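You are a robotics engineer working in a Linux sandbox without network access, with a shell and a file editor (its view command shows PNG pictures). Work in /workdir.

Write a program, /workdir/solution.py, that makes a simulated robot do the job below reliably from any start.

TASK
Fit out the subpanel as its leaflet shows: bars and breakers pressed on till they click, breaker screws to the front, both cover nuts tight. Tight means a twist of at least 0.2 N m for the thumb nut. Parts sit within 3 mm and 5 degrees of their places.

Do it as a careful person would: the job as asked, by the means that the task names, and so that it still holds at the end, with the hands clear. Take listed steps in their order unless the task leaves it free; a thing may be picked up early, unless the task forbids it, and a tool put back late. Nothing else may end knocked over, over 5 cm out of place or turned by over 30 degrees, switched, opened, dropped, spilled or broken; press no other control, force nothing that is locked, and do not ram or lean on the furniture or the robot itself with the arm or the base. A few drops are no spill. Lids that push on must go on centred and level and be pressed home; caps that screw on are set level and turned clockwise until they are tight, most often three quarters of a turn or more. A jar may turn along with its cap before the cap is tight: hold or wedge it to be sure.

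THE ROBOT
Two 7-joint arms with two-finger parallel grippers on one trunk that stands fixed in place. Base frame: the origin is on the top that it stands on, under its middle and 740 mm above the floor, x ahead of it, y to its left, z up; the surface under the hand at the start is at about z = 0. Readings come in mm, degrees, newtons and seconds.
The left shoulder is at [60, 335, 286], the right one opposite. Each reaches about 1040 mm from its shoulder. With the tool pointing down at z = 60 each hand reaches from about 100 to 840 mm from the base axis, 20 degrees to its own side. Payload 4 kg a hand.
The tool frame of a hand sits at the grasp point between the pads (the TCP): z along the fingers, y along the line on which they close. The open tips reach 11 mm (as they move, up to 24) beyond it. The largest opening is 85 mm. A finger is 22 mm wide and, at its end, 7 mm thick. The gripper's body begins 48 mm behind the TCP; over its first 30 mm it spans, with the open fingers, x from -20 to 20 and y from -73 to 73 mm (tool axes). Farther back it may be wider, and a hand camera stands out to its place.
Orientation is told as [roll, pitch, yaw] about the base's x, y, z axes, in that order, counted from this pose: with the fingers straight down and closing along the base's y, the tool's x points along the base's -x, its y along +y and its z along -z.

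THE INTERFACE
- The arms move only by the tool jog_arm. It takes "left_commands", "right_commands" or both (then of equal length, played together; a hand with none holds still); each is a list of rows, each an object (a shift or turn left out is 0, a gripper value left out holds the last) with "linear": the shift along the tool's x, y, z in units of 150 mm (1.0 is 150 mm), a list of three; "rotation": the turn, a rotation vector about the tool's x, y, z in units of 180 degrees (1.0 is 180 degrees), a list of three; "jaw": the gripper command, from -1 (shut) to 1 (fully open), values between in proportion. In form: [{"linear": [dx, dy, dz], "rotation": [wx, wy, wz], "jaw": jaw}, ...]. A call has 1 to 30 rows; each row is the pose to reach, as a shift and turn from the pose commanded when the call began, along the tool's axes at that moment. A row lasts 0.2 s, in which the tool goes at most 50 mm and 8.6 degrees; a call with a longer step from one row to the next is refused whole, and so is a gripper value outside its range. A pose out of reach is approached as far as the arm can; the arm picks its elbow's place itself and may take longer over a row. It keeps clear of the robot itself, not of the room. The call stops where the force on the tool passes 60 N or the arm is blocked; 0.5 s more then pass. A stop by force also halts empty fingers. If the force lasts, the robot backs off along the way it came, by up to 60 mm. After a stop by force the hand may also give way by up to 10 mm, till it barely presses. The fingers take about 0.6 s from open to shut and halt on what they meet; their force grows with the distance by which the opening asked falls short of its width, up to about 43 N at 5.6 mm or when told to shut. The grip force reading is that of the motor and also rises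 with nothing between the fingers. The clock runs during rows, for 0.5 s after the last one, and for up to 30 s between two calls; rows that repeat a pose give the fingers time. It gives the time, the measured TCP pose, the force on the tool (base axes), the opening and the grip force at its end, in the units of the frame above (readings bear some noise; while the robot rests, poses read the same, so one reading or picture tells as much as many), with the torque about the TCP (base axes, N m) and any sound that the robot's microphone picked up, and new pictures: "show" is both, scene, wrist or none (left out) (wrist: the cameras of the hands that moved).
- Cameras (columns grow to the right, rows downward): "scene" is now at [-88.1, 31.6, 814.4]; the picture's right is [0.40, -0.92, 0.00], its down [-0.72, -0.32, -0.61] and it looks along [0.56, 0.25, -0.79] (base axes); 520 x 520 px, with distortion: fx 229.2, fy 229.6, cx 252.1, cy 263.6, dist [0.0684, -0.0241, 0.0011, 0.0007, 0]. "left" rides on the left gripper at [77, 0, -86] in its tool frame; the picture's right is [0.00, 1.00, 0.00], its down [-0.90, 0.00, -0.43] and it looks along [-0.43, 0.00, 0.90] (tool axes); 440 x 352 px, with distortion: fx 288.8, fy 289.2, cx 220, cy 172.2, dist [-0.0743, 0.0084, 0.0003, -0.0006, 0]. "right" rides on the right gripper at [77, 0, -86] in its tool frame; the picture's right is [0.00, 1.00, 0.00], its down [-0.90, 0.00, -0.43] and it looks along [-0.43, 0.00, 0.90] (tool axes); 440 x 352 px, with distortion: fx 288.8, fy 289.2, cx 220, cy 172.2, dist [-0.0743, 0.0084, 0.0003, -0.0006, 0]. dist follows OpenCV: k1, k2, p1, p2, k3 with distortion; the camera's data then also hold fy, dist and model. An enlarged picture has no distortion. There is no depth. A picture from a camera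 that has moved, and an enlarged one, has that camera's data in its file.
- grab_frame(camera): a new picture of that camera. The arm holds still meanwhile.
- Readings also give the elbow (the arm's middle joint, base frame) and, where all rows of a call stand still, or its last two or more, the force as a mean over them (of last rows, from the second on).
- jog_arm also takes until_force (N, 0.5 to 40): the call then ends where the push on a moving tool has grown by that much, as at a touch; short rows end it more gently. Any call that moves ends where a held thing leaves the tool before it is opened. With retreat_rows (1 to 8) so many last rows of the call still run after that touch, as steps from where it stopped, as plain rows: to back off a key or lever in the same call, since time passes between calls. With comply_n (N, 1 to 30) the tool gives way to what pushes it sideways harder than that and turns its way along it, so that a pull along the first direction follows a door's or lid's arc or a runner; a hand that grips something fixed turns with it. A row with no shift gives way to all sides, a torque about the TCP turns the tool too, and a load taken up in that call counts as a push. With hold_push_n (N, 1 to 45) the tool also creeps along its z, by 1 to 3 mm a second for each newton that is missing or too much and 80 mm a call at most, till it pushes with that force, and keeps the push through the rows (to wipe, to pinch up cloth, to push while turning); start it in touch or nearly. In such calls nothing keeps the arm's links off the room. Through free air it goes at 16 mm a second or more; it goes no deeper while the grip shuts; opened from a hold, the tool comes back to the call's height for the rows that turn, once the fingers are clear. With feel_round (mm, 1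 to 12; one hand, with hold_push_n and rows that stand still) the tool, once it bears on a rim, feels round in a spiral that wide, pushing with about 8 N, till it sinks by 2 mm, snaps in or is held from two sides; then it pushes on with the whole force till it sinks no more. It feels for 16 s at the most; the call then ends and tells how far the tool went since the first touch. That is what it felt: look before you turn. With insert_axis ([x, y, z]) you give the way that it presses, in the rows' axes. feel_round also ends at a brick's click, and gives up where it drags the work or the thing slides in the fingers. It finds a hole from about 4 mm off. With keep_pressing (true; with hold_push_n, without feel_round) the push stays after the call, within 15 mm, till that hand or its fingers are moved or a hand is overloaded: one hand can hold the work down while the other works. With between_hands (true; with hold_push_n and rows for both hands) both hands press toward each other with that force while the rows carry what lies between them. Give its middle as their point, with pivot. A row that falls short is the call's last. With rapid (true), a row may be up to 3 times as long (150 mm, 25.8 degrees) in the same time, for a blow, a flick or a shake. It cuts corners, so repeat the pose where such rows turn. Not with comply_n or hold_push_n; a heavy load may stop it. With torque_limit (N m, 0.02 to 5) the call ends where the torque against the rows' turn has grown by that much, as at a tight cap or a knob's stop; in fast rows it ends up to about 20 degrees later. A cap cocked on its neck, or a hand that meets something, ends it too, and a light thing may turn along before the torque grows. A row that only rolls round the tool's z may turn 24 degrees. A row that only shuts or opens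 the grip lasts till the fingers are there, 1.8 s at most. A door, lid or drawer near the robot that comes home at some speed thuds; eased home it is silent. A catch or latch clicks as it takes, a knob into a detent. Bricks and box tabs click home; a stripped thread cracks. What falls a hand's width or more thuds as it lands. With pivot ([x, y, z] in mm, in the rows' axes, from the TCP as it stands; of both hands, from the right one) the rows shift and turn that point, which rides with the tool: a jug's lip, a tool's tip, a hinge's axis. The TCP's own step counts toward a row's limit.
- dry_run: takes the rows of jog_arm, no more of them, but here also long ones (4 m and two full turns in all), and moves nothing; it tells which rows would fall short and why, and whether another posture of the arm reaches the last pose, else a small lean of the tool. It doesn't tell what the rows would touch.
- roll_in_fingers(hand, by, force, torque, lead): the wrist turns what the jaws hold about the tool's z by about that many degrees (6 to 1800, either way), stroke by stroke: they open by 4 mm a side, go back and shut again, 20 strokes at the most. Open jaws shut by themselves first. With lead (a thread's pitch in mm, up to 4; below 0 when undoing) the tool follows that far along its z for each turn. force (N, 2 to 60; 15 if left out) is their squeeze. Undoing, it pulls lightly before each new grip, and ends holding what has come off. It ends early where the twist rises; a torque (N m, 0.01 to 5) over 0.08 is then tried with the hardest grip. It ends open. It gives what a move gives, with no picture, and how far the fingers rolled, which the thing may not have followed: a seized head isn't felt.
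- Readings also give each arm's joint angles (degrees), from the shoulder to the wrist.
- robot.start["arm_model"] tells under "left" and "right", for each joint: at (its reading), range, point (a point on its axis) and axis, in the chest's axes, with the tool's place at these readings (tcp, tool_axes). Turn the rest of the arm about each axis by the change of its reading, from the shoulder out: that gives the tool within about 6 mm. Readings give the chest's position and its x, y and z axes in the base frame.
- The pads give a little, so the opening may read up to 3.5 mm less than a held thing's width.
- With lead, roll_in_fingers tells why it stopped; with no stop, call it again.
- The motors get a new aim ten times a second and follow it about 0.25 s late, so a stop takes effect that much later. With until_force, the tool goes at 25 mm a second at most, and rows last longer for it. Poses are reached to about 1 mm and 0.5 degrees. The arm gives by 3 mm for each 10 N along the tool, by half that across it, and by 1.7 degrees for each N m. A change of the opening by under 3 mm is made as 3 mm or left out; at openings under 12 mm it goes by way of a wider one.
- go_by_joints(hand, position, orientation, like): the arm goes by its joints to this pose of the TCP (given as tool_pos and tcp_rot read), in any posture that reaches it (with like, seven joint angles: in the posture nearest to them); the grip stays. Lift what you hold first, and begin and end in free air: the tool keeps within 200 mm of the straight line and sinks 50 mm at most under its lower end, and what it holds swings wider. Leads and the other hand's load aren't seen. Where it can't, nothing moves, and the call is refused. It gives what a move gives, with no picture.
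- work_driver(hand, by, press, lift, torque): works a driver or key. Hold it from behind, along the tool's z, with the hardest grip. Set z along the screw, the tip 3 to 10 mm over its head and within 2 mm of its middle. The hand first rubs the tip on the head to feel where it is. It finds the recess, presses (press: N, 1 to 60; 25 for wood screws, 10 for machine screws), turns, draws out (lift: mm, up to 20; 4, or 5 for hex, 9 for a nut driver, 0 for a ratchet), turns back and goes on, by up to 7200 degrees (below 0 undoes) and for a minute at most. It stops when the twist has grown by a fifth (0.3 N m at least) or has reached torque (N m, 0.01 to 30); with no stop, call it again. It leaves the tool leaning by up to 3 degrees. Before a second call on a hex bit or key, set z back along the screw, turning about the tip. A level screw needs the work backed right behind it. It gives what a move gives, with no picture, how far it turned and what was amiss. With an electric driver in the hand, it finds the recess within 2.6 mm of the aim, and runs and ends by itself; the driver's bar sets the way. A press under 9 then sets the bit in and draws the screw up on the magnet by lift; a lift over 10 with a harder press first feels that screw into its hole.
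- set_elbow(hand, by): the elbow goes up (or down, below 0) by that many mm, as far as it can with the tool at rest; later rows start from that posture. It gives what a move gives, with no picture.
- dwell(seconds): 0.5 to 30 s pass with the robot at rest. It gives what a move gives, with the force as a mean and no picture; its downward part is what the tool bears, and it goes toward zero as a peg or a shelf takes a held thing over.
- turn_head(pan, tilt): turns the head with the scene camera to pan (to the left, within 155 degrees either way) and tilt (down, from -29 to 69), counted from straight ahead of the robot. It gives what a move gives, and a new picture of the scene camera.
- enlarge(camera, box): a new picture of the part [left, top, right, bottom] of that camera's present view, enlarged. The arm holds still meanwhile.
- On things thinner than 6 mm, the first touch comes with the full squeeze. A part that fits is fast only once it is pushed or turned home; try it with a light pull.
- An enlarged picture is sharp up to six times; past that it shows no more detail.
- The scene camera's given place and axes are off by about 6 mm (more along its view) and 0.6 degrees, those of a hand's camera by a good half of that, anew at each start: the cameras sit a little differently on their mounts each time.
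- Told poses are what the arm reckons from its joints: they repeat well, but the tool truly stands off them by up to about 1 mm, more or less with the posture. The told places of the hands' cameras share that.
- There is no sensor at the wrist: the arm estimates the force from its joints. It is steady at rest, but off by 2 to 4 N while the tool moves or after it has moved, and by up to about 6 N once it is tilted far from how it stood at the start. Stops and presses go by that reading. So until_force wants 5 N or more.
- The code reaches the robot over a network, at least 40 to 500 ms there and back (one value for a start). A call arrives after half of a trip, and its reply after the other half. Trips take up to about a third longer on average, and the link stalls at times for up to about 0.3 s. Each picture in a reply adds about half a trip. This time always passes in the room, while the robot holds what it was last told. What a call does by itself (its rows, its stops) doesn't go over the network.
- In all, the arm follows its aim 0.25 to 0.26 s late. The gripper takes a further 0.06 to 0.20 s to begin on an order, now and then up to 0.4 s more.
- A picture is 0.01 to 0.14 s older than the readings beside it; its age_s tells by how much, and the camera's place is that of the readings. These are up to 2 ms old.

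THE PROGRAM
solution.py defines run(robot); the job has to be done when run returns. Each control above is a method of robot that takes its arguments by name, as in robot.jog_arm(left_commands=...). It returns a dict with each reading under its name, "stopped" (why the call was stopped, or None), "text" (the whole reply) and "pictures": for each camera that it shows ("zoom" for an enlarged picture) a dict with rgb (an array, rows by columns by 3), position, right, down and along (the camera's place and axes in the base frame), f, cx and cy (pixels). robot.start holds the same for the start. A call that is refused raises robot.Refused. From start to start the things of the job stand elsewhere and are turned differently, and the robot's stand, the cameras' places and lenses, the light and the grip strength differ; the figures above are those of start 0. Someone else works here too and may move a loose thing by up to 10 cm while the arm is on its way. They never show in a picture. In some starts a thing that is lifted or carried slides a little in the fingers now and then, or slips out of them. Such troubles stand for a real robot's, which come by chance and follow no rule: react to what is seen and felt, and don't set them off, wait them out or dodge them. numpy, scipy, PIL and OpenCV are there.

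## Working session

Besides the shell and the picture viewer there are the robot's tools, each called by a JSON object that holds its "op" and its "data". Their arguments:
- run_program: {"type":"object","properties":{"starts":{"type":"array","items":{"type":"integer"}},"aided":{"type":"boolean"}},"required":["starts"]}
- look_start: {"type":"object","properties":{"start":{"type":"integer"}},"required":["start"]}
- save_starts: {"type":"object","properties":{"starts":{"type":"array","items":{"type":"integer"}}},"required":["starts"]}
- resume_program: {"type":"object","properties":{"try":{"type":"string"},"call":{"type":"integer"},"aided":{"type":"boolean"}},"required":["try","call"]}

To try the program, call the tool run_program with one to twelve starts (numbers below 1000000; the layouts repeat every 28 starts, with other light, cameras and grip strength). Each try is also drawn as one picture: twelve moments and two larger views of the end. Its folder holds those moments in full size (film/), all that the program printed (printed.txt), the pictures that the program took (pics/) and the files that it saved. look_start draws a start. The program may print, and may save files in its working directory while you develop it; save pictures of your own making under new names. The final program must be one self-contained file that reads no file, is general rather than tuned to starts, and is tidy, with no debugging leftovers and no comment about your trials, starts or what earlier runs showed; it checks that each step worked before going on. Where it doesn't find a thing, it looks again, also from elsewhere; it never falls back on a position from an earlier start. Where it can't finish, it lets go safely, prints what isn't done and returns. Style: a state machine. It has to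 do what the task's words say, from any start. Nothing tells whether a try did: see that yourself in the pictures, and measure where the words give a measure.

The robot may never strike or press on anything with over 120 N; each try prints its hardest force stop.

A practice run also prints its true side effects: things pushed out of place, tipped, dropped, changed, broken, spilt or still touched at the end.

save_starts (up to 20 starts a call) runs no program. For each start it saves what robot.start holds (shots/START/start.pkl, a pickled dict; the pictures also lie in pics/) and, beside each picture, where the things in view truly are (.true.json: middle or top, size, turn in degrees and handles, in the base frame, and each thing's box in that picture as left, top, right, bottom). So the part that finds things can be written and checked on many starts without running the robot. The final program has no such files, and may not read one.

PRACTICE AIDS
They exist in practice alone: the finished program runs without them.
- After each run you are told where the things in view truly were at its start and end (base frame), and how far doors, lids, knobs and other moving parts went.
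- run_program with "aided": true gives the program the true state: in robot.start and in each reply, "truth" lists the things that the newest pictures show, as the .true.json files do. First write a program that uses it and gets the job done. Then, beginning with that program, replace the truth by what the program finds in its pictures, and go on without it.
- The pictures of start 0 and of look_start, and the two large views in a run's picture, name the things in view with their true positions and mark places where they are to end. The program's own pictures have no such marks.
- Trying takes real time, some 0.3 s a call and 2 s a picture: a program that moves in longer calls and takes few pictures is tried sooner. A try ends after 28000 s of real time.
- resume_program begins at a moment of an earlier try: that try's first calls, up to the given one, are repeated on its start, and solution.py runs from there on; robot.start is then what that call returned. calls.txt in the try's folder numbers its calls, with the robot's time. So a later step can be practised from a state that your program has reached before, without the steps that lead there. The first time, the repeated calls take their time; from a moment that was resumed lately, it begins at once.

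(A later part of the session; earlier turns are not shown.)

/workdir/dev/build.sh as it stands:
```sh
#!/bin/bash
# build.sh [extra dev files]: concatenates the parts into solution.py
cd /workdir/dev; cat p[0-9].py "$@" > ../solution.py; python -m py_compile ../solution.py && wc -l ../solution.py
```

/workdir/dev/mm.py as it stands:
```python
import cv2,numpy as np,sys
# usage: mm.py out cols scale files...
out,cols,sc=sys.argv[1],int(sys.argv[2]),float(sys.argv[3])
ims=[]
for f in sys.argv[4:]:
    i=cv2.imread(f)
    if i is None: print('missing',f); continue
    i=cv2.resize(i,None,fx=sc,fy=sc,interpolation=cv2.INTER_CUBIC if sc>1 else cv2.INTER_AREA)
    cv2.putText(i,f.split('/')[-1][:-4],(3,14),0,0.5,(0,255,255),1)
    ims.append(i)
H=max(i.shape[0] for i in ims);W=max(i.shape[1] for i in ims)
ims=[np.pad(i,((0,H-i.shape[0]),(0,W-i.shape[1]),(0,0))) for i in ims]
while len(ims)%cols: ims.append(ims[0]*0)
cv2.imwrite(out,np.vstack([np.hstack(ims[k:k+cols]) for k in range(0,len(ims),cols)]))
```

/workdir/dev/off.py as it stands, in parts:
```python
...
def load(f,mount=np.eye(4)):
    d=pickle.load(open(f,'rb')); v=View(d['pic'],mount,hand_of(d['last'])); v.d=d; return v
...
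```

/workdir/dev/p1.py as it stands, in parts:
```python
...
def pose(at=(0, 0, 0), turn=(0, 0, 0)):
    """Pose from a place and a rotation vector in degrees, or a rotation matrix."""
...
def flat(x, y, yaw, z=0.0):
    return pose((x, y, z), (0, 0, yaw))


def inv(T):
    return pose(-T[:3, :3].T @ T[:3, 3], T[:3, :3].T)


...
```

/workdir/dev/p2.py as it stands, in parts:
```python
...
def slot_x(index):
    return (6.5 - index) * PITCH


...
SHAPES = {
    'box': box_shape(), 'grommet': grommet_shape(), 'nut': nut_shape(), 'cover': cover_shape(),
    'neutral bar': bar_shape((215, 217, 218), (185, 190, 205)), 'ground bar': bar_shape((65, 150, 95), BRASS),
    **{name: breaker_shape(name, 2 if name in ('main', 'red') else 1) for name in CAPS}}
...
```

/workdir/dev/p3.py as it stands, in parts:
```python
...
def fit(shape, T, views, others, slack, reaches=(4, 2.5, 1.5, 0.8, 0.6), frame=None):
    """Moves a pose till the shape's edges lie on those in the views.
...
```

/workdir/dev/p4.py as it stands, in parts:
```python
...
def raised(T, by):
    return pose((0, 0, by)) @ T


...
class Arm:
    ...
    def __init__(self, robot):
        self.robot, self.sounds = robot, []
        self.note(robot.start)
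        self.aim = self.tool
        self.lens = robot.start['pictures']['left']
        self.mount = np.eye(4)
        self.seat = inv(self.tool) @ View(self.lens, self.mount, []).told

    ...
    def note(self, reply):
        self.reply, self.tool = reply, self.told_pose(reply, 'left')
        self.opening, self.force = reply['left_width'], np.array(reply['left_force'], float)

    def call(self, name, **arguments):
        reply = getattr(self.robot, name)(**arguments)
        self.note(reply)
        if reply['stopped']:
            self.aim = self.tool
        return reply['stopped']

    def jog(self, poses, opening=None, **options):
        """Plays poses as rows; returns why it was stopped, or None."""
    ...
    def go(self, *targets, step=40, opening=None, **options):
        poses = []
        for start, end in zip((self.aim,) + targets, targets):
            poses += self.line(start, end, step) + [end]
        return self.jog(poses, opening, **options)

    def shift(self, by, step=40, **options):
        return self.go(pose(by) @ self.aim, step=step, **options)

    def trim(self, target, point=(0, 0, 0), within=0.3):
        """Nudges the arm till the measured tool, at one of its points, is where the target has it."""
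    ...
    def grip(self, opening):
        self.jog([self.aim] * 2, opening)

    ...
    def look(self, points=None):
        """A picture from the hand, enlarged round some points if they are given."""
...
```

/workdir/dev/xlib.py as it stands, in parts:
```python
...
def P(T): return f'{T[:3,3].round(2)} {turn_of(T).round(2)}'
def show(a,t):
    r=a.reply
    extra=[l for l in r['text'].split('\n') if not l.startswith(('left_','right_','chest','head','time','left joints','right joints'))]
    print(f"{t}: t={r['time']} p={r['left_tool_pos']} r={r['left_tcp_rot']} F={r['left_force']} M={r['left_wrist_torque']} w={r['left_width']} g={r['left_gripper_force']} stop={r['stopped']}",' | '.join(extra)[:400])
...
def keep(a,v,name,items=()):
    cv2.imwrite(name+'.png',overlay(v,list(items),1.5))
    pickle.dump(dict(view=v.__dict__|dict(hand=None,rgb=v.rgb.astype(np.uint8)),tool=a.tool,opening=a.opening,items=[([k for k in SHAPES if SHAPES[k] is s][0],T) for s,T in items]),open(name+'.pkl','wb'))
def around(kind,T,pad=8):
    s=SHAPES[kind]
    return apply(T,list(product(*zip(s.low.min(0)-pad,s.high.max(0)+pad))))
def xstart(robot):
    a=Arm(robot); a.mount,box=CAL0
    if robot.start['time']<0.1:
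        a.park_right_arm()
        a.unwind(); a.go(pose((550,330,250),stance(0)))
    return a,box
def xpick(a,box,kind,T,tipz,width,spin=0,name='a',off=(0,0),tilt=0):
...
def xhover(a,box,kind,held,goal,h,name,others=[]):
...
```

{"op": "run_program", "data": {"starts": [0]}}

```text
start 0: the program ran to its end; ended at 109 s after 68 calls; force stops 0; side effects: none; picture: runs/010_start0/film.png
truly, at the start (base frame, mm): cable grommet middle [610.0, 326.0, 14.0], turned 166.0 degrees; cable grommet middle [665.0, 412.0, 14.0], turned 178.0 degrees; cable grommet middle [610.0, 439.0, 14.0], turned -169.0 degrees; subpanel cover middle [249.0, 231.0, 12.0], turned -92.0 degrees; neutral bar middle [467.0, 355.0, 12.0], turned -176.0 degrees; ground bar middle [622.0, 373.0, 12.0], turned 175.0 degrees; main breaker middle [736.0, 127.0, 34.0], turned -177.0 degrees; red double breaker middle [835.0, 385.0, 34.0], turned -166.0 degrees; yellow breaker middle [912.0, 273.0, 34.0], turned 155.0 degrees; yellow breaker middle [727.0, 325.0, 34.0], turned -178.0 degrees; white breaker middle [978.0, 160.0, 34.0], turned 176.0 degrees; blue breaker middle [799.0, 250.0, 34.0], turned -174.0 degrees; white breaker middle [907.0, 392.0, 34.0], turned -171.0 degrees; yellow breaker middle [824.0, 123.0, 34.0], turned 163.0 degrees; blue breaker middle [979.0, 265.0, 34.0], turned 152.0 degrees; blue breaker middle [923.0, 104.0, 34.0], turned 149.0 degrees
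truly, at the end (base frame, mm): cable grommet middle [610.0, 326.0, 14.0], turned 166.0 degrees; cable grommet middle [665.0, 412.0, 14.0], turned 178.0 degrees; cable grommet middle [661.0, 303.0, 42.0], turned 180.0 degrees; subpanel cover middle [249.0, 231.0, 12.0], turned -92.0 degrees; neutral bar middle [615.0, 268.0, 34.0], turned 180.0 degrees; ground bar middle [622.0, 373.0, 12.0], turned 175.0 degrees; main breaker middle [736.0, 127.0, 34.0], turned -177.0 degrees; red double breaker middle [835.0, 385.0, 34.0], turned -166.0 degrees; yellow breaker middle [912.0, 273.0, 34.0], turned 155.0 degrees; yellow breaker middle [727.0, 325.0, 34.0], turned -178.0 degrees; white breaker middle [978.0, 160.0, 34.0], turned 176.0 degrees; blue breaker middle [799.0, 250.0, 34.0], turned -174.0 degrees; white breaker middle [907.0, 392.0, 34.0], turned -171.0 degrees; yellow breaker middle [824.0, 123.0, 34.0], turned 163.0 degrees; blue breaker middle [979.0, 265.0, 34.0], turned 152.0 degrees; blue breaker middle [923.0, 104.0, 34.0], turned 149.0 degrees
3 -0.58  1.13] [-0.43  0.14  0.02] 0.7119565217391305 box change at goal [-0.03 -0.02  0.23] [-0.05  0.16 -0.04] 0.9185185185185185
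aim: t=83.0 p=[614.9, 267.5, 60.0] r=[-0.3, -0.4, 179.8] F=[2.3, -1.2, 1.4] M=[0.3, 0.37, 0.09] w=14.9 g=42.7 stop=None 
trim: t=87.6 p=[614.4, 267.2, 60.2] r=[-0.3, -0.4, 179.8] F=[0.1, -0.8, 0.2] M=[0.14, -0.1, 0.08] w=14.9 g=42.9 stop=None 
tgt [614.42 267.35  47.76] [-179.64    0.18    0.5 ]
down: t=89.2 p=[614.5, 267.3, 57.1] r=[-0.3, -0.4, 179.8] F=[2.8, -0.5, -0.6] M=[0.05, 0.49, 0.03] w=14.9 g=42.8 stop=None 
   part [ 0.02 -0.09  9.34] [-0.06  0.08 -0.09]
down: t=90.8 p=[614.6, 267.2, 52.6] r=[-0.3, -0.4, 179.8] F=[2.6, -2.3, -0.7] M=[0.27, 0.41, 0.03] w=14.9 g=43.6 stop=None 
   part [ 0.13 -0.18  4.84] [-0.06  0.08 -0.09]
down: t=92.4 p=[614.9, 267.2, 50.6] r=[-0.2, -0.4, 179.8] F=[-0.6, 0.4, 1.3] M=[-0.08, -0.04, 0.12] w=14.9 g=43.1 stop=stopped in row 4 (left hand): the force on the tool changed by as much as was asked; the commanded pose now lies on the row's line, as far along as the tool got stopped in row 4 (left hand): the force on the tool changed by as much as was asked; the commanded pose now lies on the row's line, as far along as the tool got
   part [ 0.43 -0.23  2.84] [-0.16  0.08 -0.08]
press: t=94.1 p=[614.9, 267.2, 50.1] r=[0.0, -0.4, 179.8] F=[-2.1, 0.8, 6.7] M=[-0.23, 0.05, 0.11] w=14.9 g=42.4 stop=None 
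   part [ 0.44 -0.32  2.34] [-0.36  0.08 -0.08]
press: t=95.9 p=[614.9, 267.1, 50.0] r=[0.0, -0.4, 179.8] F=[-3.4, 1.1, 9.9] M=[-0.22, 0.09, 0.12] w=14.9 g=43.0 stop=None 
   part [ 0.44 -0.42  2.24] [-0.36  0.08 -0.08]
press: t=97.7 p=[614.8, 267.1, 49.8] r=[0.0, -0.3, 179.8] F=[-5.7, 1.3, 15.0] M=[-0.2, 0.1, 0.12] w=14.9 g=42.6 stop=None 
   part [ 0.38 -0.42  2.04] [-0.36 -0.02 -0.08]
press: t=99.5 p=[614.7, 267.4, 48.6] r=[-0.1, -0.4, 179.9] F=[-5.3, 2.3, 20.4] M=[-0.27, 0.47, 0.15] w=14.9 g=42.6 stop=None heard: snap
   part [ 0.24 -0.07  0.84] [-0.26  0.08  0.02]
press: t=101.2 p=[614.7, 267.4, 48.6] r=[-0.1, -0.4, 179.8] F=[-7.3, 2.7, 25.5] M=[-0.28, 0.51, 0.17] w=14.9 g=43.2 stop=None 
   part [ 0.24 -0.07  0.84] [-0.26  0.08 -0.08]
press: t=103.0 p=[614.7, 267.4, 48.6] r=[-0.1, -0.4, 179.8] F=[-9.3, 3.1, 30.6] M=[-0.26, 0.56, 0.17] w=14.9 g=42.1 stop=None 
   part [ 0.24 -0.07  0.84] [-0.26  0.08 -0.08]
open: t=105.5 p=[614.7, 267.4, 48.5] r=[-0.1, -0.4, 179.8] F=[1.9, 1.3, 2.7] M=[-0.16, 0.28, 0.18] w=26.1 g=0.1 stop=None 
after [-0.57 -0.48  1.33] [-0.52  1.17 -0.03] 0.7423728813559322
```

```bash
cd /workdir/runs/010_start0; cut -c1-200 printed.txt | head -32; python ../../dev/mm.py ../../tmp/m.png 3 0.8 g_pre.png g_hover.png g_after.png n_pre.png n_hover.png n_after.png
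```

```text
grommet [609.34 437.83   0.26] [-0.08  0.03 10.9 ] 0.9506172839506173
down: t=21.6 p=[609.6, 438.6, 36.7] r=[0.0, 0.1, -169.2] F=[0.1, 0.0, 0.3] M=[0.1, -0.01, 0.12] w=26.4 g=0.1 stop=None 
trim: t=28.7 p=[609.1, 437.1, 36.4] r=[0.0, 0.1, -169.2] F=[2.1, -0.1, 1.0] M=[-0.02, 0.33, 0.01] w=26.4 g=0.1 stop=None 
grip: t=30.2 p=[609.1, 437.2, 36.3] r=[0.0, 0.1, -169.2] F=[2.1, -0.1, 1.0] M=[-0.01, 0.32, 0.0] w=12.9 g=42.8 stop=None 
lift: t=32.1 p=[609.5, 437.5, 127.1] r=[0.0, 0.1, -169.2] F=[1.7, -0.3, -0.4] M=[0.01, 0.1, -0.1] w=12.9 g=43.2 stop=None 
hover: t=36.0 p=[659.7, 302.2, 98.5] r=[-0.1, 0.2, 179.9] F=[-0.2, -0.9, 0.8] M=[0.25, -0.08, 0.05] w=12.9 g=42.9 stop=None 
in hand change [-0.36 -1.25 -0.13] [-0.16  0.39 -0.05] 0.9880952380952381 box change at goal [-0.31 -0.27  0.08] [-0.03  0.03 -0.02] 0.6573426573426573
aim: t=37.6 p=[659.2, 303.4, 95.9] r=[-0.3, 0.7, 179.9] F=[1.2, -0.1, 0.9] M=[0.02, 0.2, 0.0] w=12.9 g=42.6 stop=None 
trim: t=42.2 p=[658.8, 303.1, 95.9] r=[-0.3, 0.7, 179.9] F=[2.9, -1.2, 1.8] M=[0.08, 0.48, -0.1] w=12.9 g=43.2 stop=None 
tgt [659.04 302.96  64.24] [-179.79    0.26   -0.78]
down: t=44.0 p=[659.0, 302.8, 89.6] r=[-0.3, 0.6, 179.9] F=[4.3, -0.9, 2.1] M=[0.07, 0.66, 0.07] w=12.9 g=42.3 stop=None 
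   part [ 0.01 -0.11 25.36] [ 0.09 -0.1   0.07]
down: t=45.7 p=[659.0, 303.0, 83.5] r=[-0.3, 0.6, 179.9] F=[0.9, -0.4, 0.9] M=[0.04, 0.06, 0.04] w=12.9 g=42.9 stop=None 
   part [ 0.02  0.09 19.26] [ 0.09 -0.1   0.07]
down: t=47.4 p=[658.9, 302.6, 78.2] r=[-0.3, 0.7, 179.9] F=[0.9, -0.9, 1.9] M=[0.23, 0.16, 0.03] w=12.9 g=43.1 stop=None 
   part [-0.02 -0.31 13.96] [ 0.09 -0.2   0.07]
down: t=49.2 p=[659.0, 302.7, 71.7] r=[-0.3, 0.7, 179.9] F=[1.6, -0.8, 0.8] M=[0.19, 0.24, 0.07] w=12.9 g=43.1 stop=None 
   part [ 0.09 -0.21  7.46] [ 0.09 -0.2   0.07]
down: t=50.9 p=[658.7, 302.9, 65.8] r=[-0.3, 0.6, 179.9] F=[0.2, -2.2, 1.5] M=[0.36, 0.12, 0.1] w=12.9 g=42.9 stop=None 
   part [-0.27 -0.    1.56] [ 0.09 -0.1   0.07]
down: t=52.9 p=[658.9, 302.8, 64.6] r=[-0.3, 0.6, 179.9] F=[-0.4, 0.1, 1.3] M=[0.08, 0.13, 0.03] w=12.9 g=43.3 stop=stopped in row 5 (left hand): the force on the tool changed by as much as was asked;
   part [-0.07 -0.1   0.36] [ 0.09 -0.1   0.07]
press: t=54.6 p=[659.0, 302.8, 64.6] r=[-0.3, 0.6, 179.9] F=[-2.0, 0.3, 6.2] M=[0.08, 0.24, 0.03] w=12.9 g=42.8 stop=None 
   part [ 0.03 -0.1   0.36] [ 0.09 -0.1   0.07]
press: t=56.4 p=[659.1, 302.8, 64.6] r=[-0.3, 0.5, 180.0] F=[-3.8, 0.3, 10.9] M=[0.09, 0.33, 0.04] w=12.9 g=42.8 stop=None 
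   part [ 0.06 -0.1   0.36] [ 0.09 -0.    0.17]
press: t=58.1 p=[659.1, 302.8, 64.6] r=[-0.3, 0.4, 180.0] F=[-5.7, 0.5, 15.7] M=[0.08, 0.45, 0.05] w=12.9 g=42.9 stop=None 
   part [ 0.   -0.1   0.36] [0.09 0.1  0.17]
open: t=60.6 p=[659.1, 302.7, 64.5] r=[-0.3, 0.4, 180.0] F=[-0.2, 0.1, 0.9] M=[0.08, 0.11, 0.04] w=25.7 g=0.1 stop=None 
after [ 0.39 -0.04  0.3 ] [ 0.18  0.23 -0.1 ] 0.9
neutral bar [466.2  353.46   0.25] [-0.09  0.1   3.56] 0.7860262008733624
down: t=73.5 p=[466.4, 353.4, 26.7] r=[0.1, -0.4, -176.4] F=[0.6, -1.1, 0.4] M=[0.21, 0.12, 0.19] w=29.0 g=0.1 stop=None 
```

View /workdir/tmp/m.png

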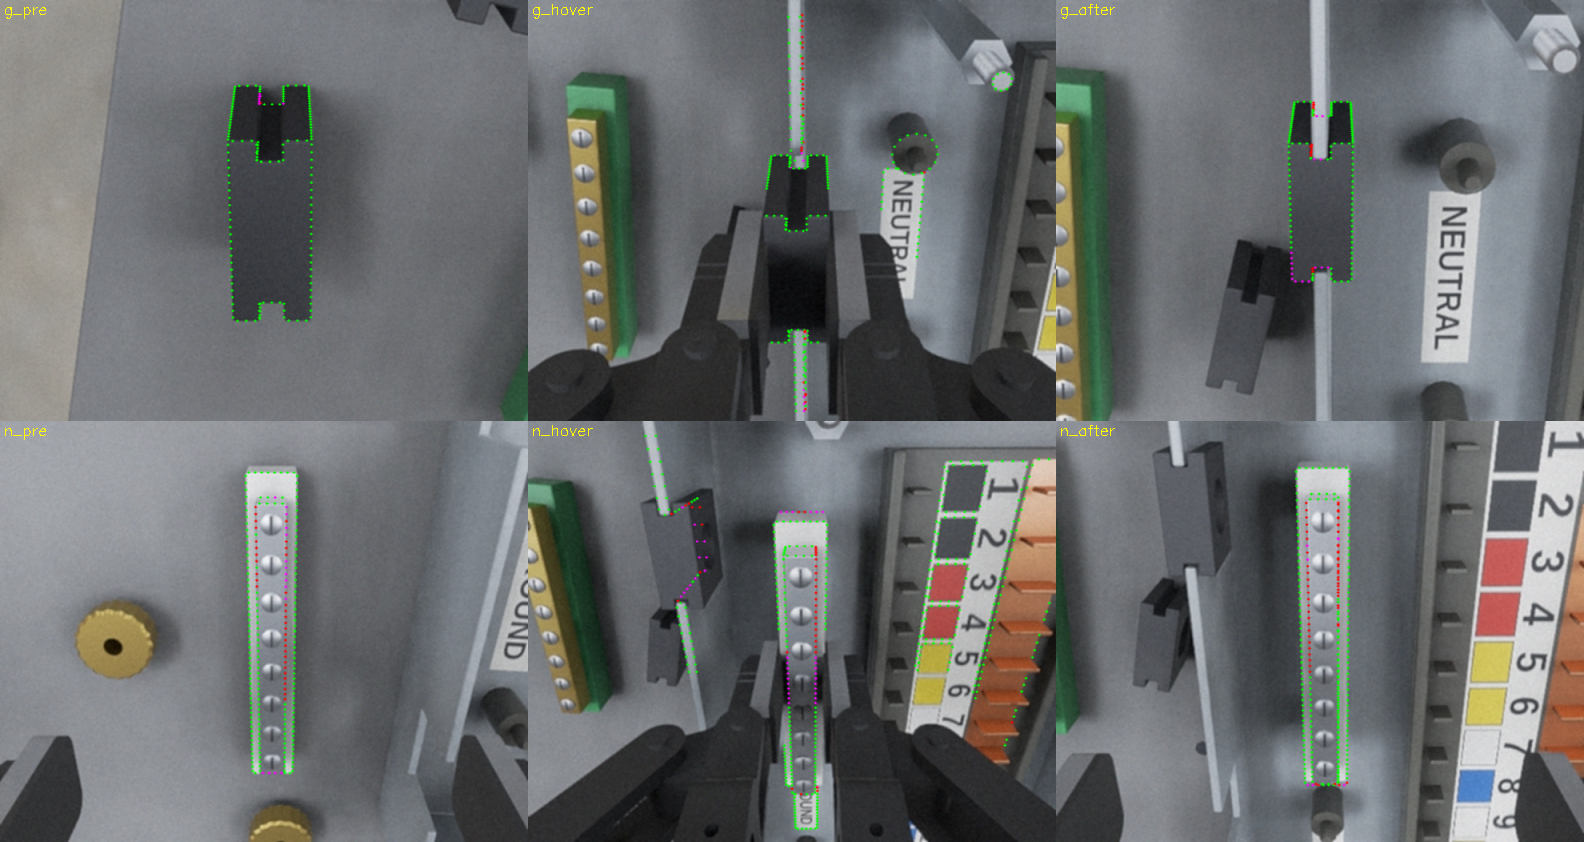

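```bash
cd /workdir
cat > dev/x2.py <<'EOF'
def xins(a,box,kind,held,goal,name,h,oth,opening):
    held,goal=xhover(a,box,kind,held,goal,h+4,name,oth)
    tgt=goal@inv(held)
    a.go(raised(tgt,h)); a.trim(raised(tgt,h),held[:3,3]); show(a,'trim'); print('tgt',P(tgt))
    a.shift((0,0,-h-6),step=4,until_force=8); show(a,'down'); print('   part',P(inv(goal)@a.tool@held))
    for f in (15,25,35,45):
        a.jog([a.aim]*4,hold_push_n=f); show(a,'press'); print('   part',P(inv(goal)@a.tool@held)); 
        if 'snap' in a.reply['text']: break
    print(a.reply['text'][-300:],[k for k in a.reply])
    a.call('dwell',seconds=0.5); show(a,'dwell')
    a.jog([a.aim@pose((0,0,-3))]*2); show(a,'back3')
    a.grip(opening); show(a,'open'); a.shift((0,0,70)); show(a,'up'); a.grip(85); a.aim=a.tool
    v=a.look(around(kind,goal,10)); T,s=fit(SHAPES[kind],goal,[v],[(SHAPES['box'],box)]+oth,(2,2,2,2,2,2)); print('after',P(inv(goal)@T),s); keep(a,v,name+'_after',[(SHAPES[kind],T)])
def run(robot):
    a,box=xstart(robot)
    oth=[]
    g=box@flat(slot_x(0.5),-22,0,14.4)
    held=xpick(a,box,'main',flat(736,127,3),43.5,43.9,name='m')
    xins(a,box,'main',held,g,'m',16,oth,56); oth.append((SHAPES['main'],g))
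    g=box@flat(slot_x(2.5),-22,0,14.4)
    held=xpick(a,box,'red',flat(835,385,14),43.5,43.9,name='r',tilt=20)
    xins(a,box,'red',held,g,'r',62,oth,56); oth.append((SHAPES['red'],g))
    g=box@flat(slot_x(4),-22,0,14.4)
    held=xpick(a,box,'yellow',flat(727,325,2),43.5,43.9,name='y',off=(-3.5,0))
    xins(a,box,'yellow',held,g,'y',62,oth,56); oth.append((SHAPES['yellow'],g))
EOF
dev/build.sh xlib.py x2.py
```

```text
734 ../solution.py
```

{"op": "resume_program", "data": {"try": "010_start0", "call": 68}}

```text
start 0: the program crashed; ended at 109 s after 0 calls; force stops 0; side effects: none; picture: runs/011_start0/film.png
truly, at the start (base frame, mm): cable grommet middle [610.0, 326.0, 14.0], turned 166.0 degrees; cable grommet middle [665.0, 412.0, 14.0], turned 178.0 degrees; cable grommet middle [610.0, 439.0, 14.0], turned -169.0 degrees; subpanel cover middle [249.0, 231.0, 12.0], turned -92.0 degrees; neutral bar middle [467.0, 355.0, 12.0], turned -176.0 degrees; ground bar middle [622.0, 373.0, 12.0], turned 175.0 degrees; main breaker middle [736.0, 127.0, 34.0], turned -177.0 degrees; red double breaker middle [835.0, 385.0, 34.0], turned -166.0 degrees; yellow breaker middle [912.0, 273.0, 34.0], turned 155.0 degrees; yellow breaker middle [727.0, 325.0, 34.0], turned -178.0 degrees; white breaker middle [978.0, 160.0, 34.0], turned 176.0 degrees; blue breaker middle [799.0, 250.0, 34.0], turned -174.0 degrees; white breaker middle [907.0, 392.0, 34.0], turned -171.0 degrees; yellow breaker middle [824.0, 123.0, 34.0], turned 163.0 degrees; blue breaker middle [979.0, 265.0, 34.0], turned 152.0 degrees; blue breaker middle [923.0, 104.0, 34.0], turned 149.0 degrees
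truly, at the end (base frame, mm): cable grommet middle [610.0, 326.0, 14.0], turned 166.0 degrees; cable grommet middle [665.0, 412.0, 14.0], turned 178.0 degrees; cable grommet middle [661.0, 303.0, 42.0], turned 180.0 degrees; subpanel cover middle [249.0, 231.0, 12.0], turned -92.0 degrees; neutral bar middle [615.0, 268.0, 34.0], turned 180.0 degrees; ground bar middle [622.0, 373.0, 12.0], turned 175.0 degrees; main breaker middle [736.0, 127.0, 34.0], turned -177.0 degrees; red double breaker middle [835.0, 385.0, 34.0], turned -166.0 degrees; yellow breaker middle [912.0, 273.0, 34.0], turned 155.0 degrees; yellow breaker middle [727.0, 325.0, 34.0], turned -178.0 degrees; white breaker middle [978.0, 160.0, 34.0], turned 176.0 degrees; blue breaker middle [799.0, 250.0, 34.0], turned -174.0 degrees; white breaker middle [907.0, 392.0, 34.0], turned -171.0 degrees; yellow breaker middle [824.0, 123.0, 34.0], turned 163.0 degrees; blue breaker middle [979.0, 265.0, 34.0], turned 152.0 degrees; blue breaker middle [923.0, 104.0, 34.0], turned 149.0 degrees
Traceback (most recent call last):
  File "solution.py", line 724, in run
    a,box=xstart(robot)
          ~~~~~~^^^^^^^
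  File "solution.py", line 684, in xstart
    a=Arm(robot); a.mount,box=CAL0
  File "solution.py", line 556, in __init__
    self.lens = robot.start['pictures']['left']
                ~~~~~~~~~~~~~~~~~~~~~~~^^^^^^^^
KeyError: 'left'
```

```bash
cd /workdir; python - <<'EOF'
s=open('dev/p4.py').read()
s=s.replace("self.lens = robot.start['pictures']['left']","self.lens = robot.grab_frame(camera='left')['pictures']['left']")
s=s.replace("self.note(robot.start)","self.note(robot.dwell(seconds=0.5))")
open('dev/p4.py','w').write(s)
EOF
dev/build.sh xlib.py x2.py
```

```text
734 ../solution.py
```

{"op": "resume_program", "data": {"try": "010_start0", "call": 68}}

```text
start 0: the program ran to its end; ended at 230 s after 79 calls; force stops 0; side effects: none; picture: runs/012_start0/film.png
truly, at the start (base frame, mm): cable grommet middle [610.0, 326.0, 14.0], turned 166.0 degrees; cable grommet middle [665.0, 412.0, 14.0], turned 178.0 degrees; cable grommet middle [610.0, 439.0, 14.0], turned -169.0 degrees; subpanel cover middle [249.0, 231.0, 12.0], turned -92.0 degrees; neutral bar middle [467.0, 355.0, 12.0], turned -176.0 degrees; ground bar middle [622.0, 373.0, 12.0], turned 175.0 degrees; main breaker middle [736.0, 127.0, 34.0], turned -177.0 degrees; red double breaker middle [835.0, 385.0, 34.0], turned -166.0 degrees; yellow breaker middle [912.0, 273.0, 34.0], turned 155.0 degrees; yellow breaker middle [727.0, 325.0, 34.0], turned -178.0 degrees; white breaker middle [978.0, 160.0, 34.0], turned 176.0 degrees; blue breaker middle [799.0, 250.0, 34.0], turned -174.0 degrees; white breaker middle [907.0, 392.0, 34.0], turned -171.0 degrees; yellow breaker middle [824.0, 123.0, 34.0], turned 163.0 degrees; blue breaker middle [979.0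, 265.0, 34.0], turned 152.0 degrees; blue breaker middle [923.0, 104.0, 34.0], turned 149.0 degrees
truly, at the end (base frame, mm): cable grommet middle [610.0, 326.0, 14.0], turned 166.0 degrees; cable grommet middle [665.0, 412.0, 14.0], turned 178.0 degrees; cable grommet middle [661.0, 303.0, 42.0], turned 180.0 degrees; subpanel cover middle [249.0, 231.0, 12.0], turned -92.0 degrees; neutral bar middle [615.0, 268.0, 34.0], turned 180.0 degrees; ground bar middle [622.0, 373.0, 12.0], turned 175.0 degrees; main breaker middle [664.0, 193.0, 48.0], turned 180.0 degrees; red double breaker middle [626.0, 193.0, 48.0], turned 180.0 degrees; yellow breaker middle [547.0, 209.0, 31.0], turned 90.0 degrees; white breaker middle [978.0, 160.0, 34.0], turned 176.0 degrees; blue breaker middle [799.0, 250.0, 34.0], turned -174.0 degrees; white breaker middle [907.0, 392.0, 34.0], turned -171.0 degrees; yellow breaker middle [824.0, 123.0, 34.0], turned 163.0 degrees; blue breaker middle [979.0, 265.0, 34.0], turned 152.0 degrees; blue breaker middle [923.0, 104.0, 34.0], turned 149.0 degrees; yellow breaker middle [984.0, 389.0, 34.0], turned -164.0 degrees
 215.9, 133.9] r=[1.7, -0.1, -179.2] F=[-0.8, -1.7, 3.1] M=[0.17, -0.13, 0.05] w=43.9 g=41.1 stop=stopped in row 4 (left hand): the force on the tool changed by as much as was asked; the commanded pose now lies on the row's line, as far along as the tool got stopped in row 4 (left hand): the force on the tool changed by as much as was asked; the commanded pose now lies on the row's line, as far along as the tool got
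   part [ 0.98 -0.19 53.93] [ 0.3  -0.16  0.11]
press: t=216.8 p=[598.5, 215.9, 133.9] r=[1.7, -0.1, -179.2] F=[-4.9, -0.7, 14.2] M=[0.2, 0.02, 0.05] w=43.9 g=41.6 stop=None 
   part [ 0.98 -0.19 53.93] [ 0.3  -0.16  0.11]
press: t=218.4 p=[598.4, 215.9, 133.9] r=[1.7, -0.1, -179.2] F=[-8.4, 0.1, 23.9] M=[0.25, 0.13, 0.05] w=43.9 g=41.3 stop=None 
   part [ 0.88 -0.19 53.93] [ 0.3  -0.16  0.11]
press: t=220.0 p=[598.4, 215.9, 133.9] r=[1.7, 0.0, -179.2] F=[-11.9, 0.9, 33.6] M=[0.29, 0.27, 0.07] w=43.9 g=41.7 stop=None 
   part [ 1.   -0.19 53.93] [ 0.3  -0.26  0.11]
press: t=221.5 p=[598.4, 215.8, 133.8] r=[1.6, 0.0, -179.1] F=[-15.1, 2.3, 43.3] M=[0.24, 0.52, 0.05] w=43.9 g=41.2 stop=None 
   part [ 1.04 -0.17 53.78] [ 0.4  -0.26  0.21]
t angles: [-64.4, 28.2, -103.9, 83.4, 28.0, 102.3, 145.1]
right_elbow: [131.8, -510.1, 660.1]
left joints allow a turn about the tool's z of: [230.0, -200.0]
chest position: [-0.4, -0.1, 285.7]
chest axes: [[1.0, 0.0, 0.0009], [0.0, 1.0, 0.0003], [-0.0009, -0.0003, 1.0]]
head pan, tilt: [23.7, 52.2] ['stopped', 'text', 'time', 'left_tool_pos', 'left_tcp_rot', 'left_force', 'left_mean force', 'left_wrist_torque', 'left_width', 'left_gripper_force', 'left_joint angles', 'left_elbow', 'right_tool_pos', 'right_tcp_rot', 'right_force', 'right_mean force', 'right_wrist_torque', 'right_width', 'right_gripper_force', 'right_joint angles', 'right_elbow', "left joints allow a turn about the tool's z of", 'chest position', 'chest axes', 'head pan, tilt', 'pictures']
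dwell: t=222.8 p=[598.4, 215.8, 133.8] r=[1.6, 0.1, -179.1] F=[-15.1, 2.3, 43.2] M=[0.25, 0.52, 0.04] w=43.9 g=41.5 stop=None 
back3: t=224.0 p=[598.5, 215.8, 133.8] r=[1.6, 0.0, -179.1] F=[-13.4, 1.9, 38.4] M=[0.22, 0.46, 0.05] w=43.9 g=41.6 stop=None 
open: t=226.4 p=[597.4, 215.9, 133.0] r=[1.7, -0.5, -179.2] F=[0.1, -1.9, 1.8] M=[0.36, 0.02, -0.02] w=56.1 g=0.0 stop=None 
up: t=227.8 p=[598.1, 215.5, 180.6] r=[1.7, -0.3, -179.2] F=[1.9, -0.5, 0.2] M=[0.08, 0.28, 0.01] w=56.1 g=0.1 stop=None 
after [ 0.49 -2.12 -1.32] [-2.63  0.06  0.79] 0.2682926829268293
```

```bash
cd /workdir/runs/012_start0; grep -v '^right\|^chest\|^head\|^left j\|angles' printed.txt | cut -c1-190 | head -50; python ../../dev/mm.py ../../tmp/m.png 3 0.8 m_pre.png m_hover.png m_after.png r_pre.png r_hover.png r_after.png y_pre.png y_hover.png y_after.png
```

```text
main [735.12 126.19   0.16] [-0.04  0.15  3.16] 0.8725490196078431
down: t=119.8 p=[735.5, 126.0, 64.5] r=[-0.2, 0.0, -176.9] F=[1.9, 0.0, 2.7] M=[0.01, 0.33, 0.0] w=58.4 g=0.0 stop=None 
trim: t=120.9 p=[735.7, 126.0, 64.8] r=[-0.1, 0.0, -176.9] F=[1.9, 0.0, 2.6] M=[0.0, 0.34, -0.02] w=58.4 g=0.0 stop=None 
grip: t=123.0 p=[735.2, 126.2, 66.1] r=[-0.2, -0.4, -176.9] F=[2.3, -2.0, 0.2] M=[0.41, 0.34, -0.04] w=43.9 g=42.8 stop=None 
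lift: t=124.9 p=[735.3, 125.9, 155.3] r=[-0.1, -0.4, -176.9] F=[2.9, -0.6, 0.1] M=[0.15, 0.51, -0.02] w=43.9 g=42.8 stop=None 
hover: t=128.8 p=[663.3, 191.9, 99.3] r=[-0.3, -0.4, 179.7] F=[2.3, 0.9, -2.5] M=[-0.13, 0.31, 0.05] w=43.9 g=42.3 stop=None 
in hand change [ 0.24 -0.75  0.74] [-0.35  0.15  0.05] 0.707936507936508 box change at goal [-0.1  -0.07 -0.16] [-0.04  0.01  0.03] 0.6480186480186481
trim: t=130.4 p=[663.1, 192.1, 95.0] r=[-0.5, 0.0, 179.7] F=[0.8, -2.3, -1.3] M=[0.32, 0.14, 0.07] w=43.9 g=43.1 stop=None 
tgt [663.1  192.27  79.44] [-179.45    0.28    0.16]
down: t=132.6 p=[663.6, 192.1, 81.5] r=[-0.5, 0.0, 179.7] F=[-0.1, -1.1, 0.6] M=[0.28, 0.08, 0.06] w=43.9 g=42.4 stop=stopped in row 7 (left hand): the force on the tool changed by as much a
   part [ 0.62 -0.22  2.06] [-0.05 -0.11 -0.12]
press: t=134.2 p=[663.9, 191.9, 81.2] r=[-0.6, -0.2, 179.9] F=[-4.4, -0.2, 13.8] M=[0.38, 0.35, 0.2] w=43.9 g=42.6 stop=None 
   part [ 0.69 -0.31  1.76] [0.05 0.09 0.08]
press: t=135.7 p=[663.7, 192.3, 80.0] r=[-0.3, -0.2, 179.9] F=[-6.7, 1.7, 23.7] M=[0.09, 0.66, 0.29] w=43.9 g=43.4 stop=None heard: snap
   part [ 0.49 -0.25  0.56] [-0.25  0.09  0.08]
64.4, 28.2, -103.9, 83.4, 28.0, 102.3, 145.2]
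dwell: t=137.0 p=[663.7, 192.3, 80.0] r=[-0.3, -0.2, 179.9] F=[-7.0, 1.6, 23.7] M=[0.13, 0.65, 0.25] w=43.9 g=42.7 stop=None 
back3: t=138.1 p=[663.7, 192.3, 80.0] r=[-0.3, -0.2, 179.9] F=[-5.3, 1.1, 19.4] M=[0.13, 0.55, 0.26] w=43.9 g=42.6 stop=None 
open: t=140.3 p=[663.7, 192.4, 80.0] r=[-0.3, -0.2, 179.9] F=[1.6, -0.7, 2.3] M=[0.18, 0.21, 0.14] w=56.4 g=0.0 stop=None 
up: t=141.7 p=[663.9, 192.5, 139.0] r=[-0.3, -0.1, 179.9] F=[-0.4, -0.3, -0.3] M=[-0.03, 0.02, -0.03] w=56.4 g=0.1 stop=None 
after [-0.15 -0.06  0.08] [-0.13  0.23 -0.01] 0.8179551122194514
red [834.46 383.76  -0.04] [ 0.07 -0.11 14.36] 0.943952802359882
down: t=152.8 p=[827.6, 381.2, 68.4] r=[-0.3, 20.2, -166.1] F=[0.1, 0.3, 0.5] M=[-0.1, 0.16, 0.09] w=58.4 g=0.1 stop=None 
trim: t=154.0 p=[827.4, 381.3, 67.8] r=[-0.3, 20.2, -165.6] F=[0.2, 0.7, 0.0] M=[-0.17, 0.15, 0.07] w=58.4 g=0.1 stop=None 
grip: t=156.0 p=[827.3, 381.4, 67.8] r=[-0.4, 20.2, -165.6] F=[0.2, -0.1, -0.2] M=[-0.01, 0.14, 0.09] w=43.9 g=42.7 stop=None 
lift: t=158.0 p=[826.8, 381.7, 156.7] r=[-0.4, 20.1, -165.6] F=[1.0, -2.4, -0.8] M=[0.31, 0.31, 0.1] w=43.9 g=43.2 stop=None 
hover: t=162.8 p=[618.1, 191.5, 148.1] r=[-0.5, 20.1, 180.0] F=[0.6, -0.1, 0.3] M=[0.03, 0.22, 0.09] w=43.9 g=42.0 stop=None 
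in hand change [ 0.32 -0.49  0.13] [ 0.17  0.08 -0.14] 0.8007380073800738 box change at goal [-0.35  0.12 -0.01] [-0.02  0.03  0.05] 0.6807228915662651
trim: t=171.3 p=[617.1, 192.9, 143.7] r=[0.0, 20.3, -179.9] F=[0.0, -0.1, -0.7] M=[-0.03, 0.11, -0.05] w=43.9 g=42.8 stop=None 
tgt [617.5  192.43  82.11] [-177.06   -0.37  -31.43]
down: t=175.9 p=[617.9, 192.6, 83.1] r=[-0.1, 20.2, -179.8] F=[0.5, 0.1, 1.1] M=[-0.01, 0.22, 0.0] w=43.9 g=42.3 stop=stopped in row 19 (left hand): the force on the tool changed by as much 
   part [0.48 0.13 1.  ] [-0.03 -0.07 -0.03]
press: t=177.4 p=[618.5, 192.2, 83.1] r=[-0.2, 19.9, -179.9] F=[-6.4, -0.9, 12.3] M=[0.34, 0.51, 0.12] w=43.9 g=42.5 stop=None 
   part [ 0.73 -0.17  0.96] [ 0.06  0.23 -0.09]
press: t=178.9 p=[618.5, 192.2, 83.0] r=[-0.2, 19.9, -179.9] F=[-11.6, -0.3, 21.2] M=[0.41, 0.6, 0.1] w=43.9 g=42.9 stop=None 
   part [ 0.73 -0.17  0.86] [ 0.06  0.23 -0.09]
press: t=180.5 p=[617.7, 192.5, 81.8] r=[-0.2, 20.2, -180.0] F=[-18.1, 2.4, 25.3] M=[0.14, 0.42, 0.1] w=43.9 g=43.1 stop=None heard: snap
   part [ 0.28  0.12 -0.3 ] [ 0.06 -0.07 -0.19]
64.4, 28.2, -103.9, 83.4, 28.0, 102.3, 145.2]
dwell: t=181.8 p=[617.8, 192.5, 81.7] r=[-0.2, 20.2, -180.0] F=[-19.2, 2.7, 25.4] M=[0.14, 0.21, 0.05] w=43.9 g=43.0 stop=None 
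back3: t=182.9 p=[617.8, 192.5, 81.7] r=[-0.2, 20.2, -180.0] F=[-16.8, 2.1, 21.9] M=[0.1, 0.15, 0.08] w=43.9 g=42.9 stop=None 
open: t=184.7 p=[617.6, 192.6, 81.6] r=[-0.1, 20.3, -180.0] F=[2.0, -0.9, -1.4] M=[0.09, 0.21, 0.09] w=56.4 g=0.0 stop=None 
up: t=186.1 p=[622.5, 192.5, 140.1] r=[-0.1, 20.3, -179.9] F=[0.7, -2.2, 0.5] M=[0.38, 0.21, 0.07] w=56.4 g=0.1 stop=None 
after [ 0.18 -0.21 -0.3 ] [ 0.14 -0.12 -0.11] 0.8608058608058609
yellow [726.41 323.85  -0.32] [-0.11  0.06  2.17] 0.936026936026936
down: t=196.5 p=[723.3, 323.8, 74.8] r=[0.5, 0.2, -177.9] F=[-0.4, -1.6, 1.1] M=[0.33, 0.01, 0.1] w=58.4 g=0.4 stop=stopped in row 10 (left hand): the force on the tool changed by as much as
trim: t=204.5 p=[725.1, 341.4, 57.1] r=[-3.8, 0.3, -176.7] F=[-1.0, 0.9, 24.1] M=[0.76, 0.37, 0.1] w=57.8 g=7.8 stop=None 
grip: t=206.3 p=[725.2, 343.7, 62.8] r=[-2.0, 0.5, -176.9] F=[-2.2, 7.5, 34.9] M=[-0.76, 0.62, -0.16] w=43.9 g=42.1 stop=None 
lift: t=208.3 p=[719.4, 337.6, 126.4] r=[-3.0, -0.4, -176.9] F=[-1.2, -1.1, -1.1] M=[0.08, -0.27, -0.14] w=43.9 g=41.3 stop=None 
hover: t=212.1 p=[596.5, 211.9, 142.5] r=[-2.2, 0.5, -179.1] F=[1.4, -1.4, 1.4] M=[0.28, 0.22, 0.2] w=43.9 g=41.3 stop=None 
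```

View /workdir/tmp/m.png

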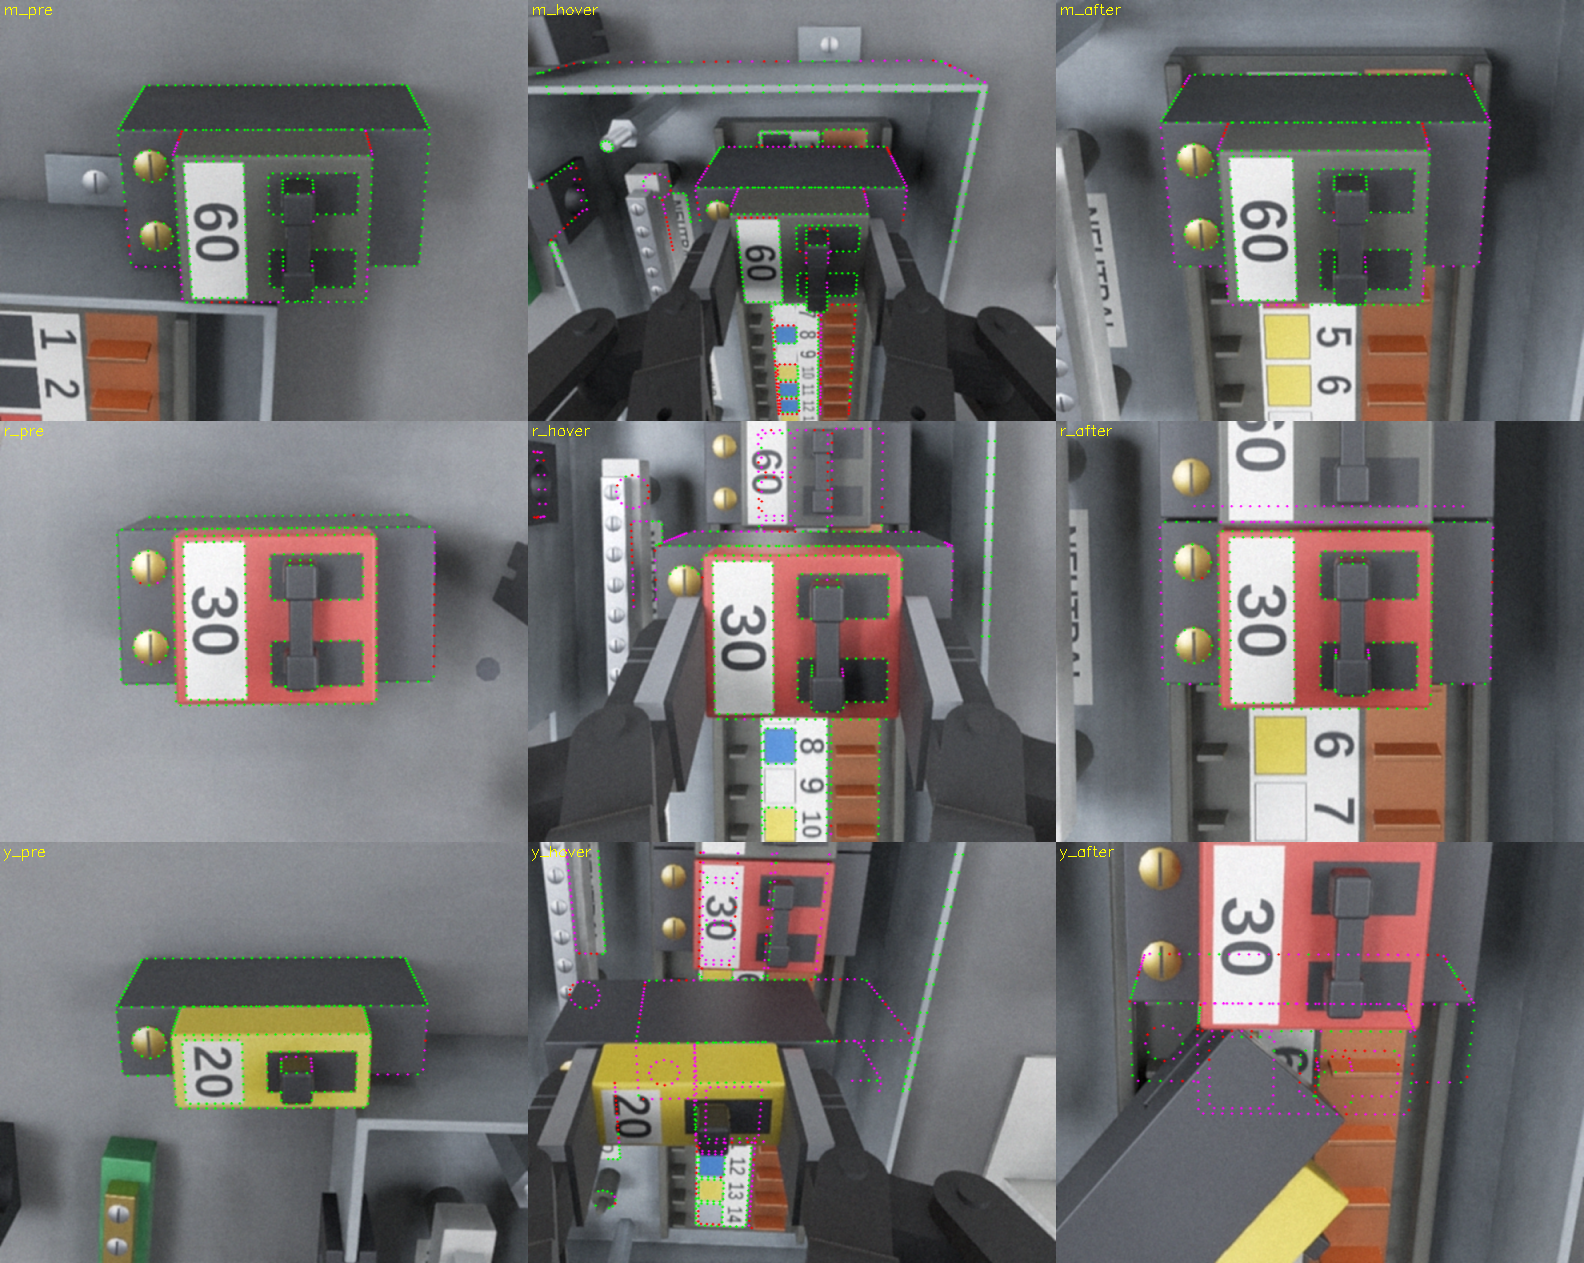

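```bash
cd /workdir; awk '{print substr($0,1,110)}' runs/012_start0/calls.txt | sed -n '112,128p'; grep -o 'thumb nut[^;]*' -r runs/007_start0/printed.txt | head -3; python - <<'EOF'
import pickle,glob
s=set()
for f in glob.glob('/workdir/runs/007_start0/*.pkl'):
    for t in pickle.load(open(f,'rb'))['truth'] or []:
        if 'nut' in t['name'] or 'cover' in t['name']: s.add(str({k:v for k,v in t.items() if k!='box'}))
print('\n'.join(s))
EOF
```

```text
112 178.9 s jog_arm
113 180.5 s jog_arm
114 181.8 s dwell
115 182.9 s jog_arm
116 184.7 s jog_arm
117 186.1 s jog_arm
118 187.4 s jog_arm
119 187.7 s enlarge
120 190.9 s jog_arm
121 192.2 s dwell
122 192.4 s enlarge
123 193.8 s jog_arm
124 196.5 s jog_arm
125 197.7 s jog_arm
126 198.8 s jog_arm
127 200.5 s jog_arm
128 201.6 s jog_arm
{'name': 'subpanel cover', 'centre': [249.0, 231.0, 12.0], 'size': [332.0, 182.0, 24.0], 'yaw': -92.0, 'tilt': 0, 'foot_top_z': [0.0, 24.0]}
```

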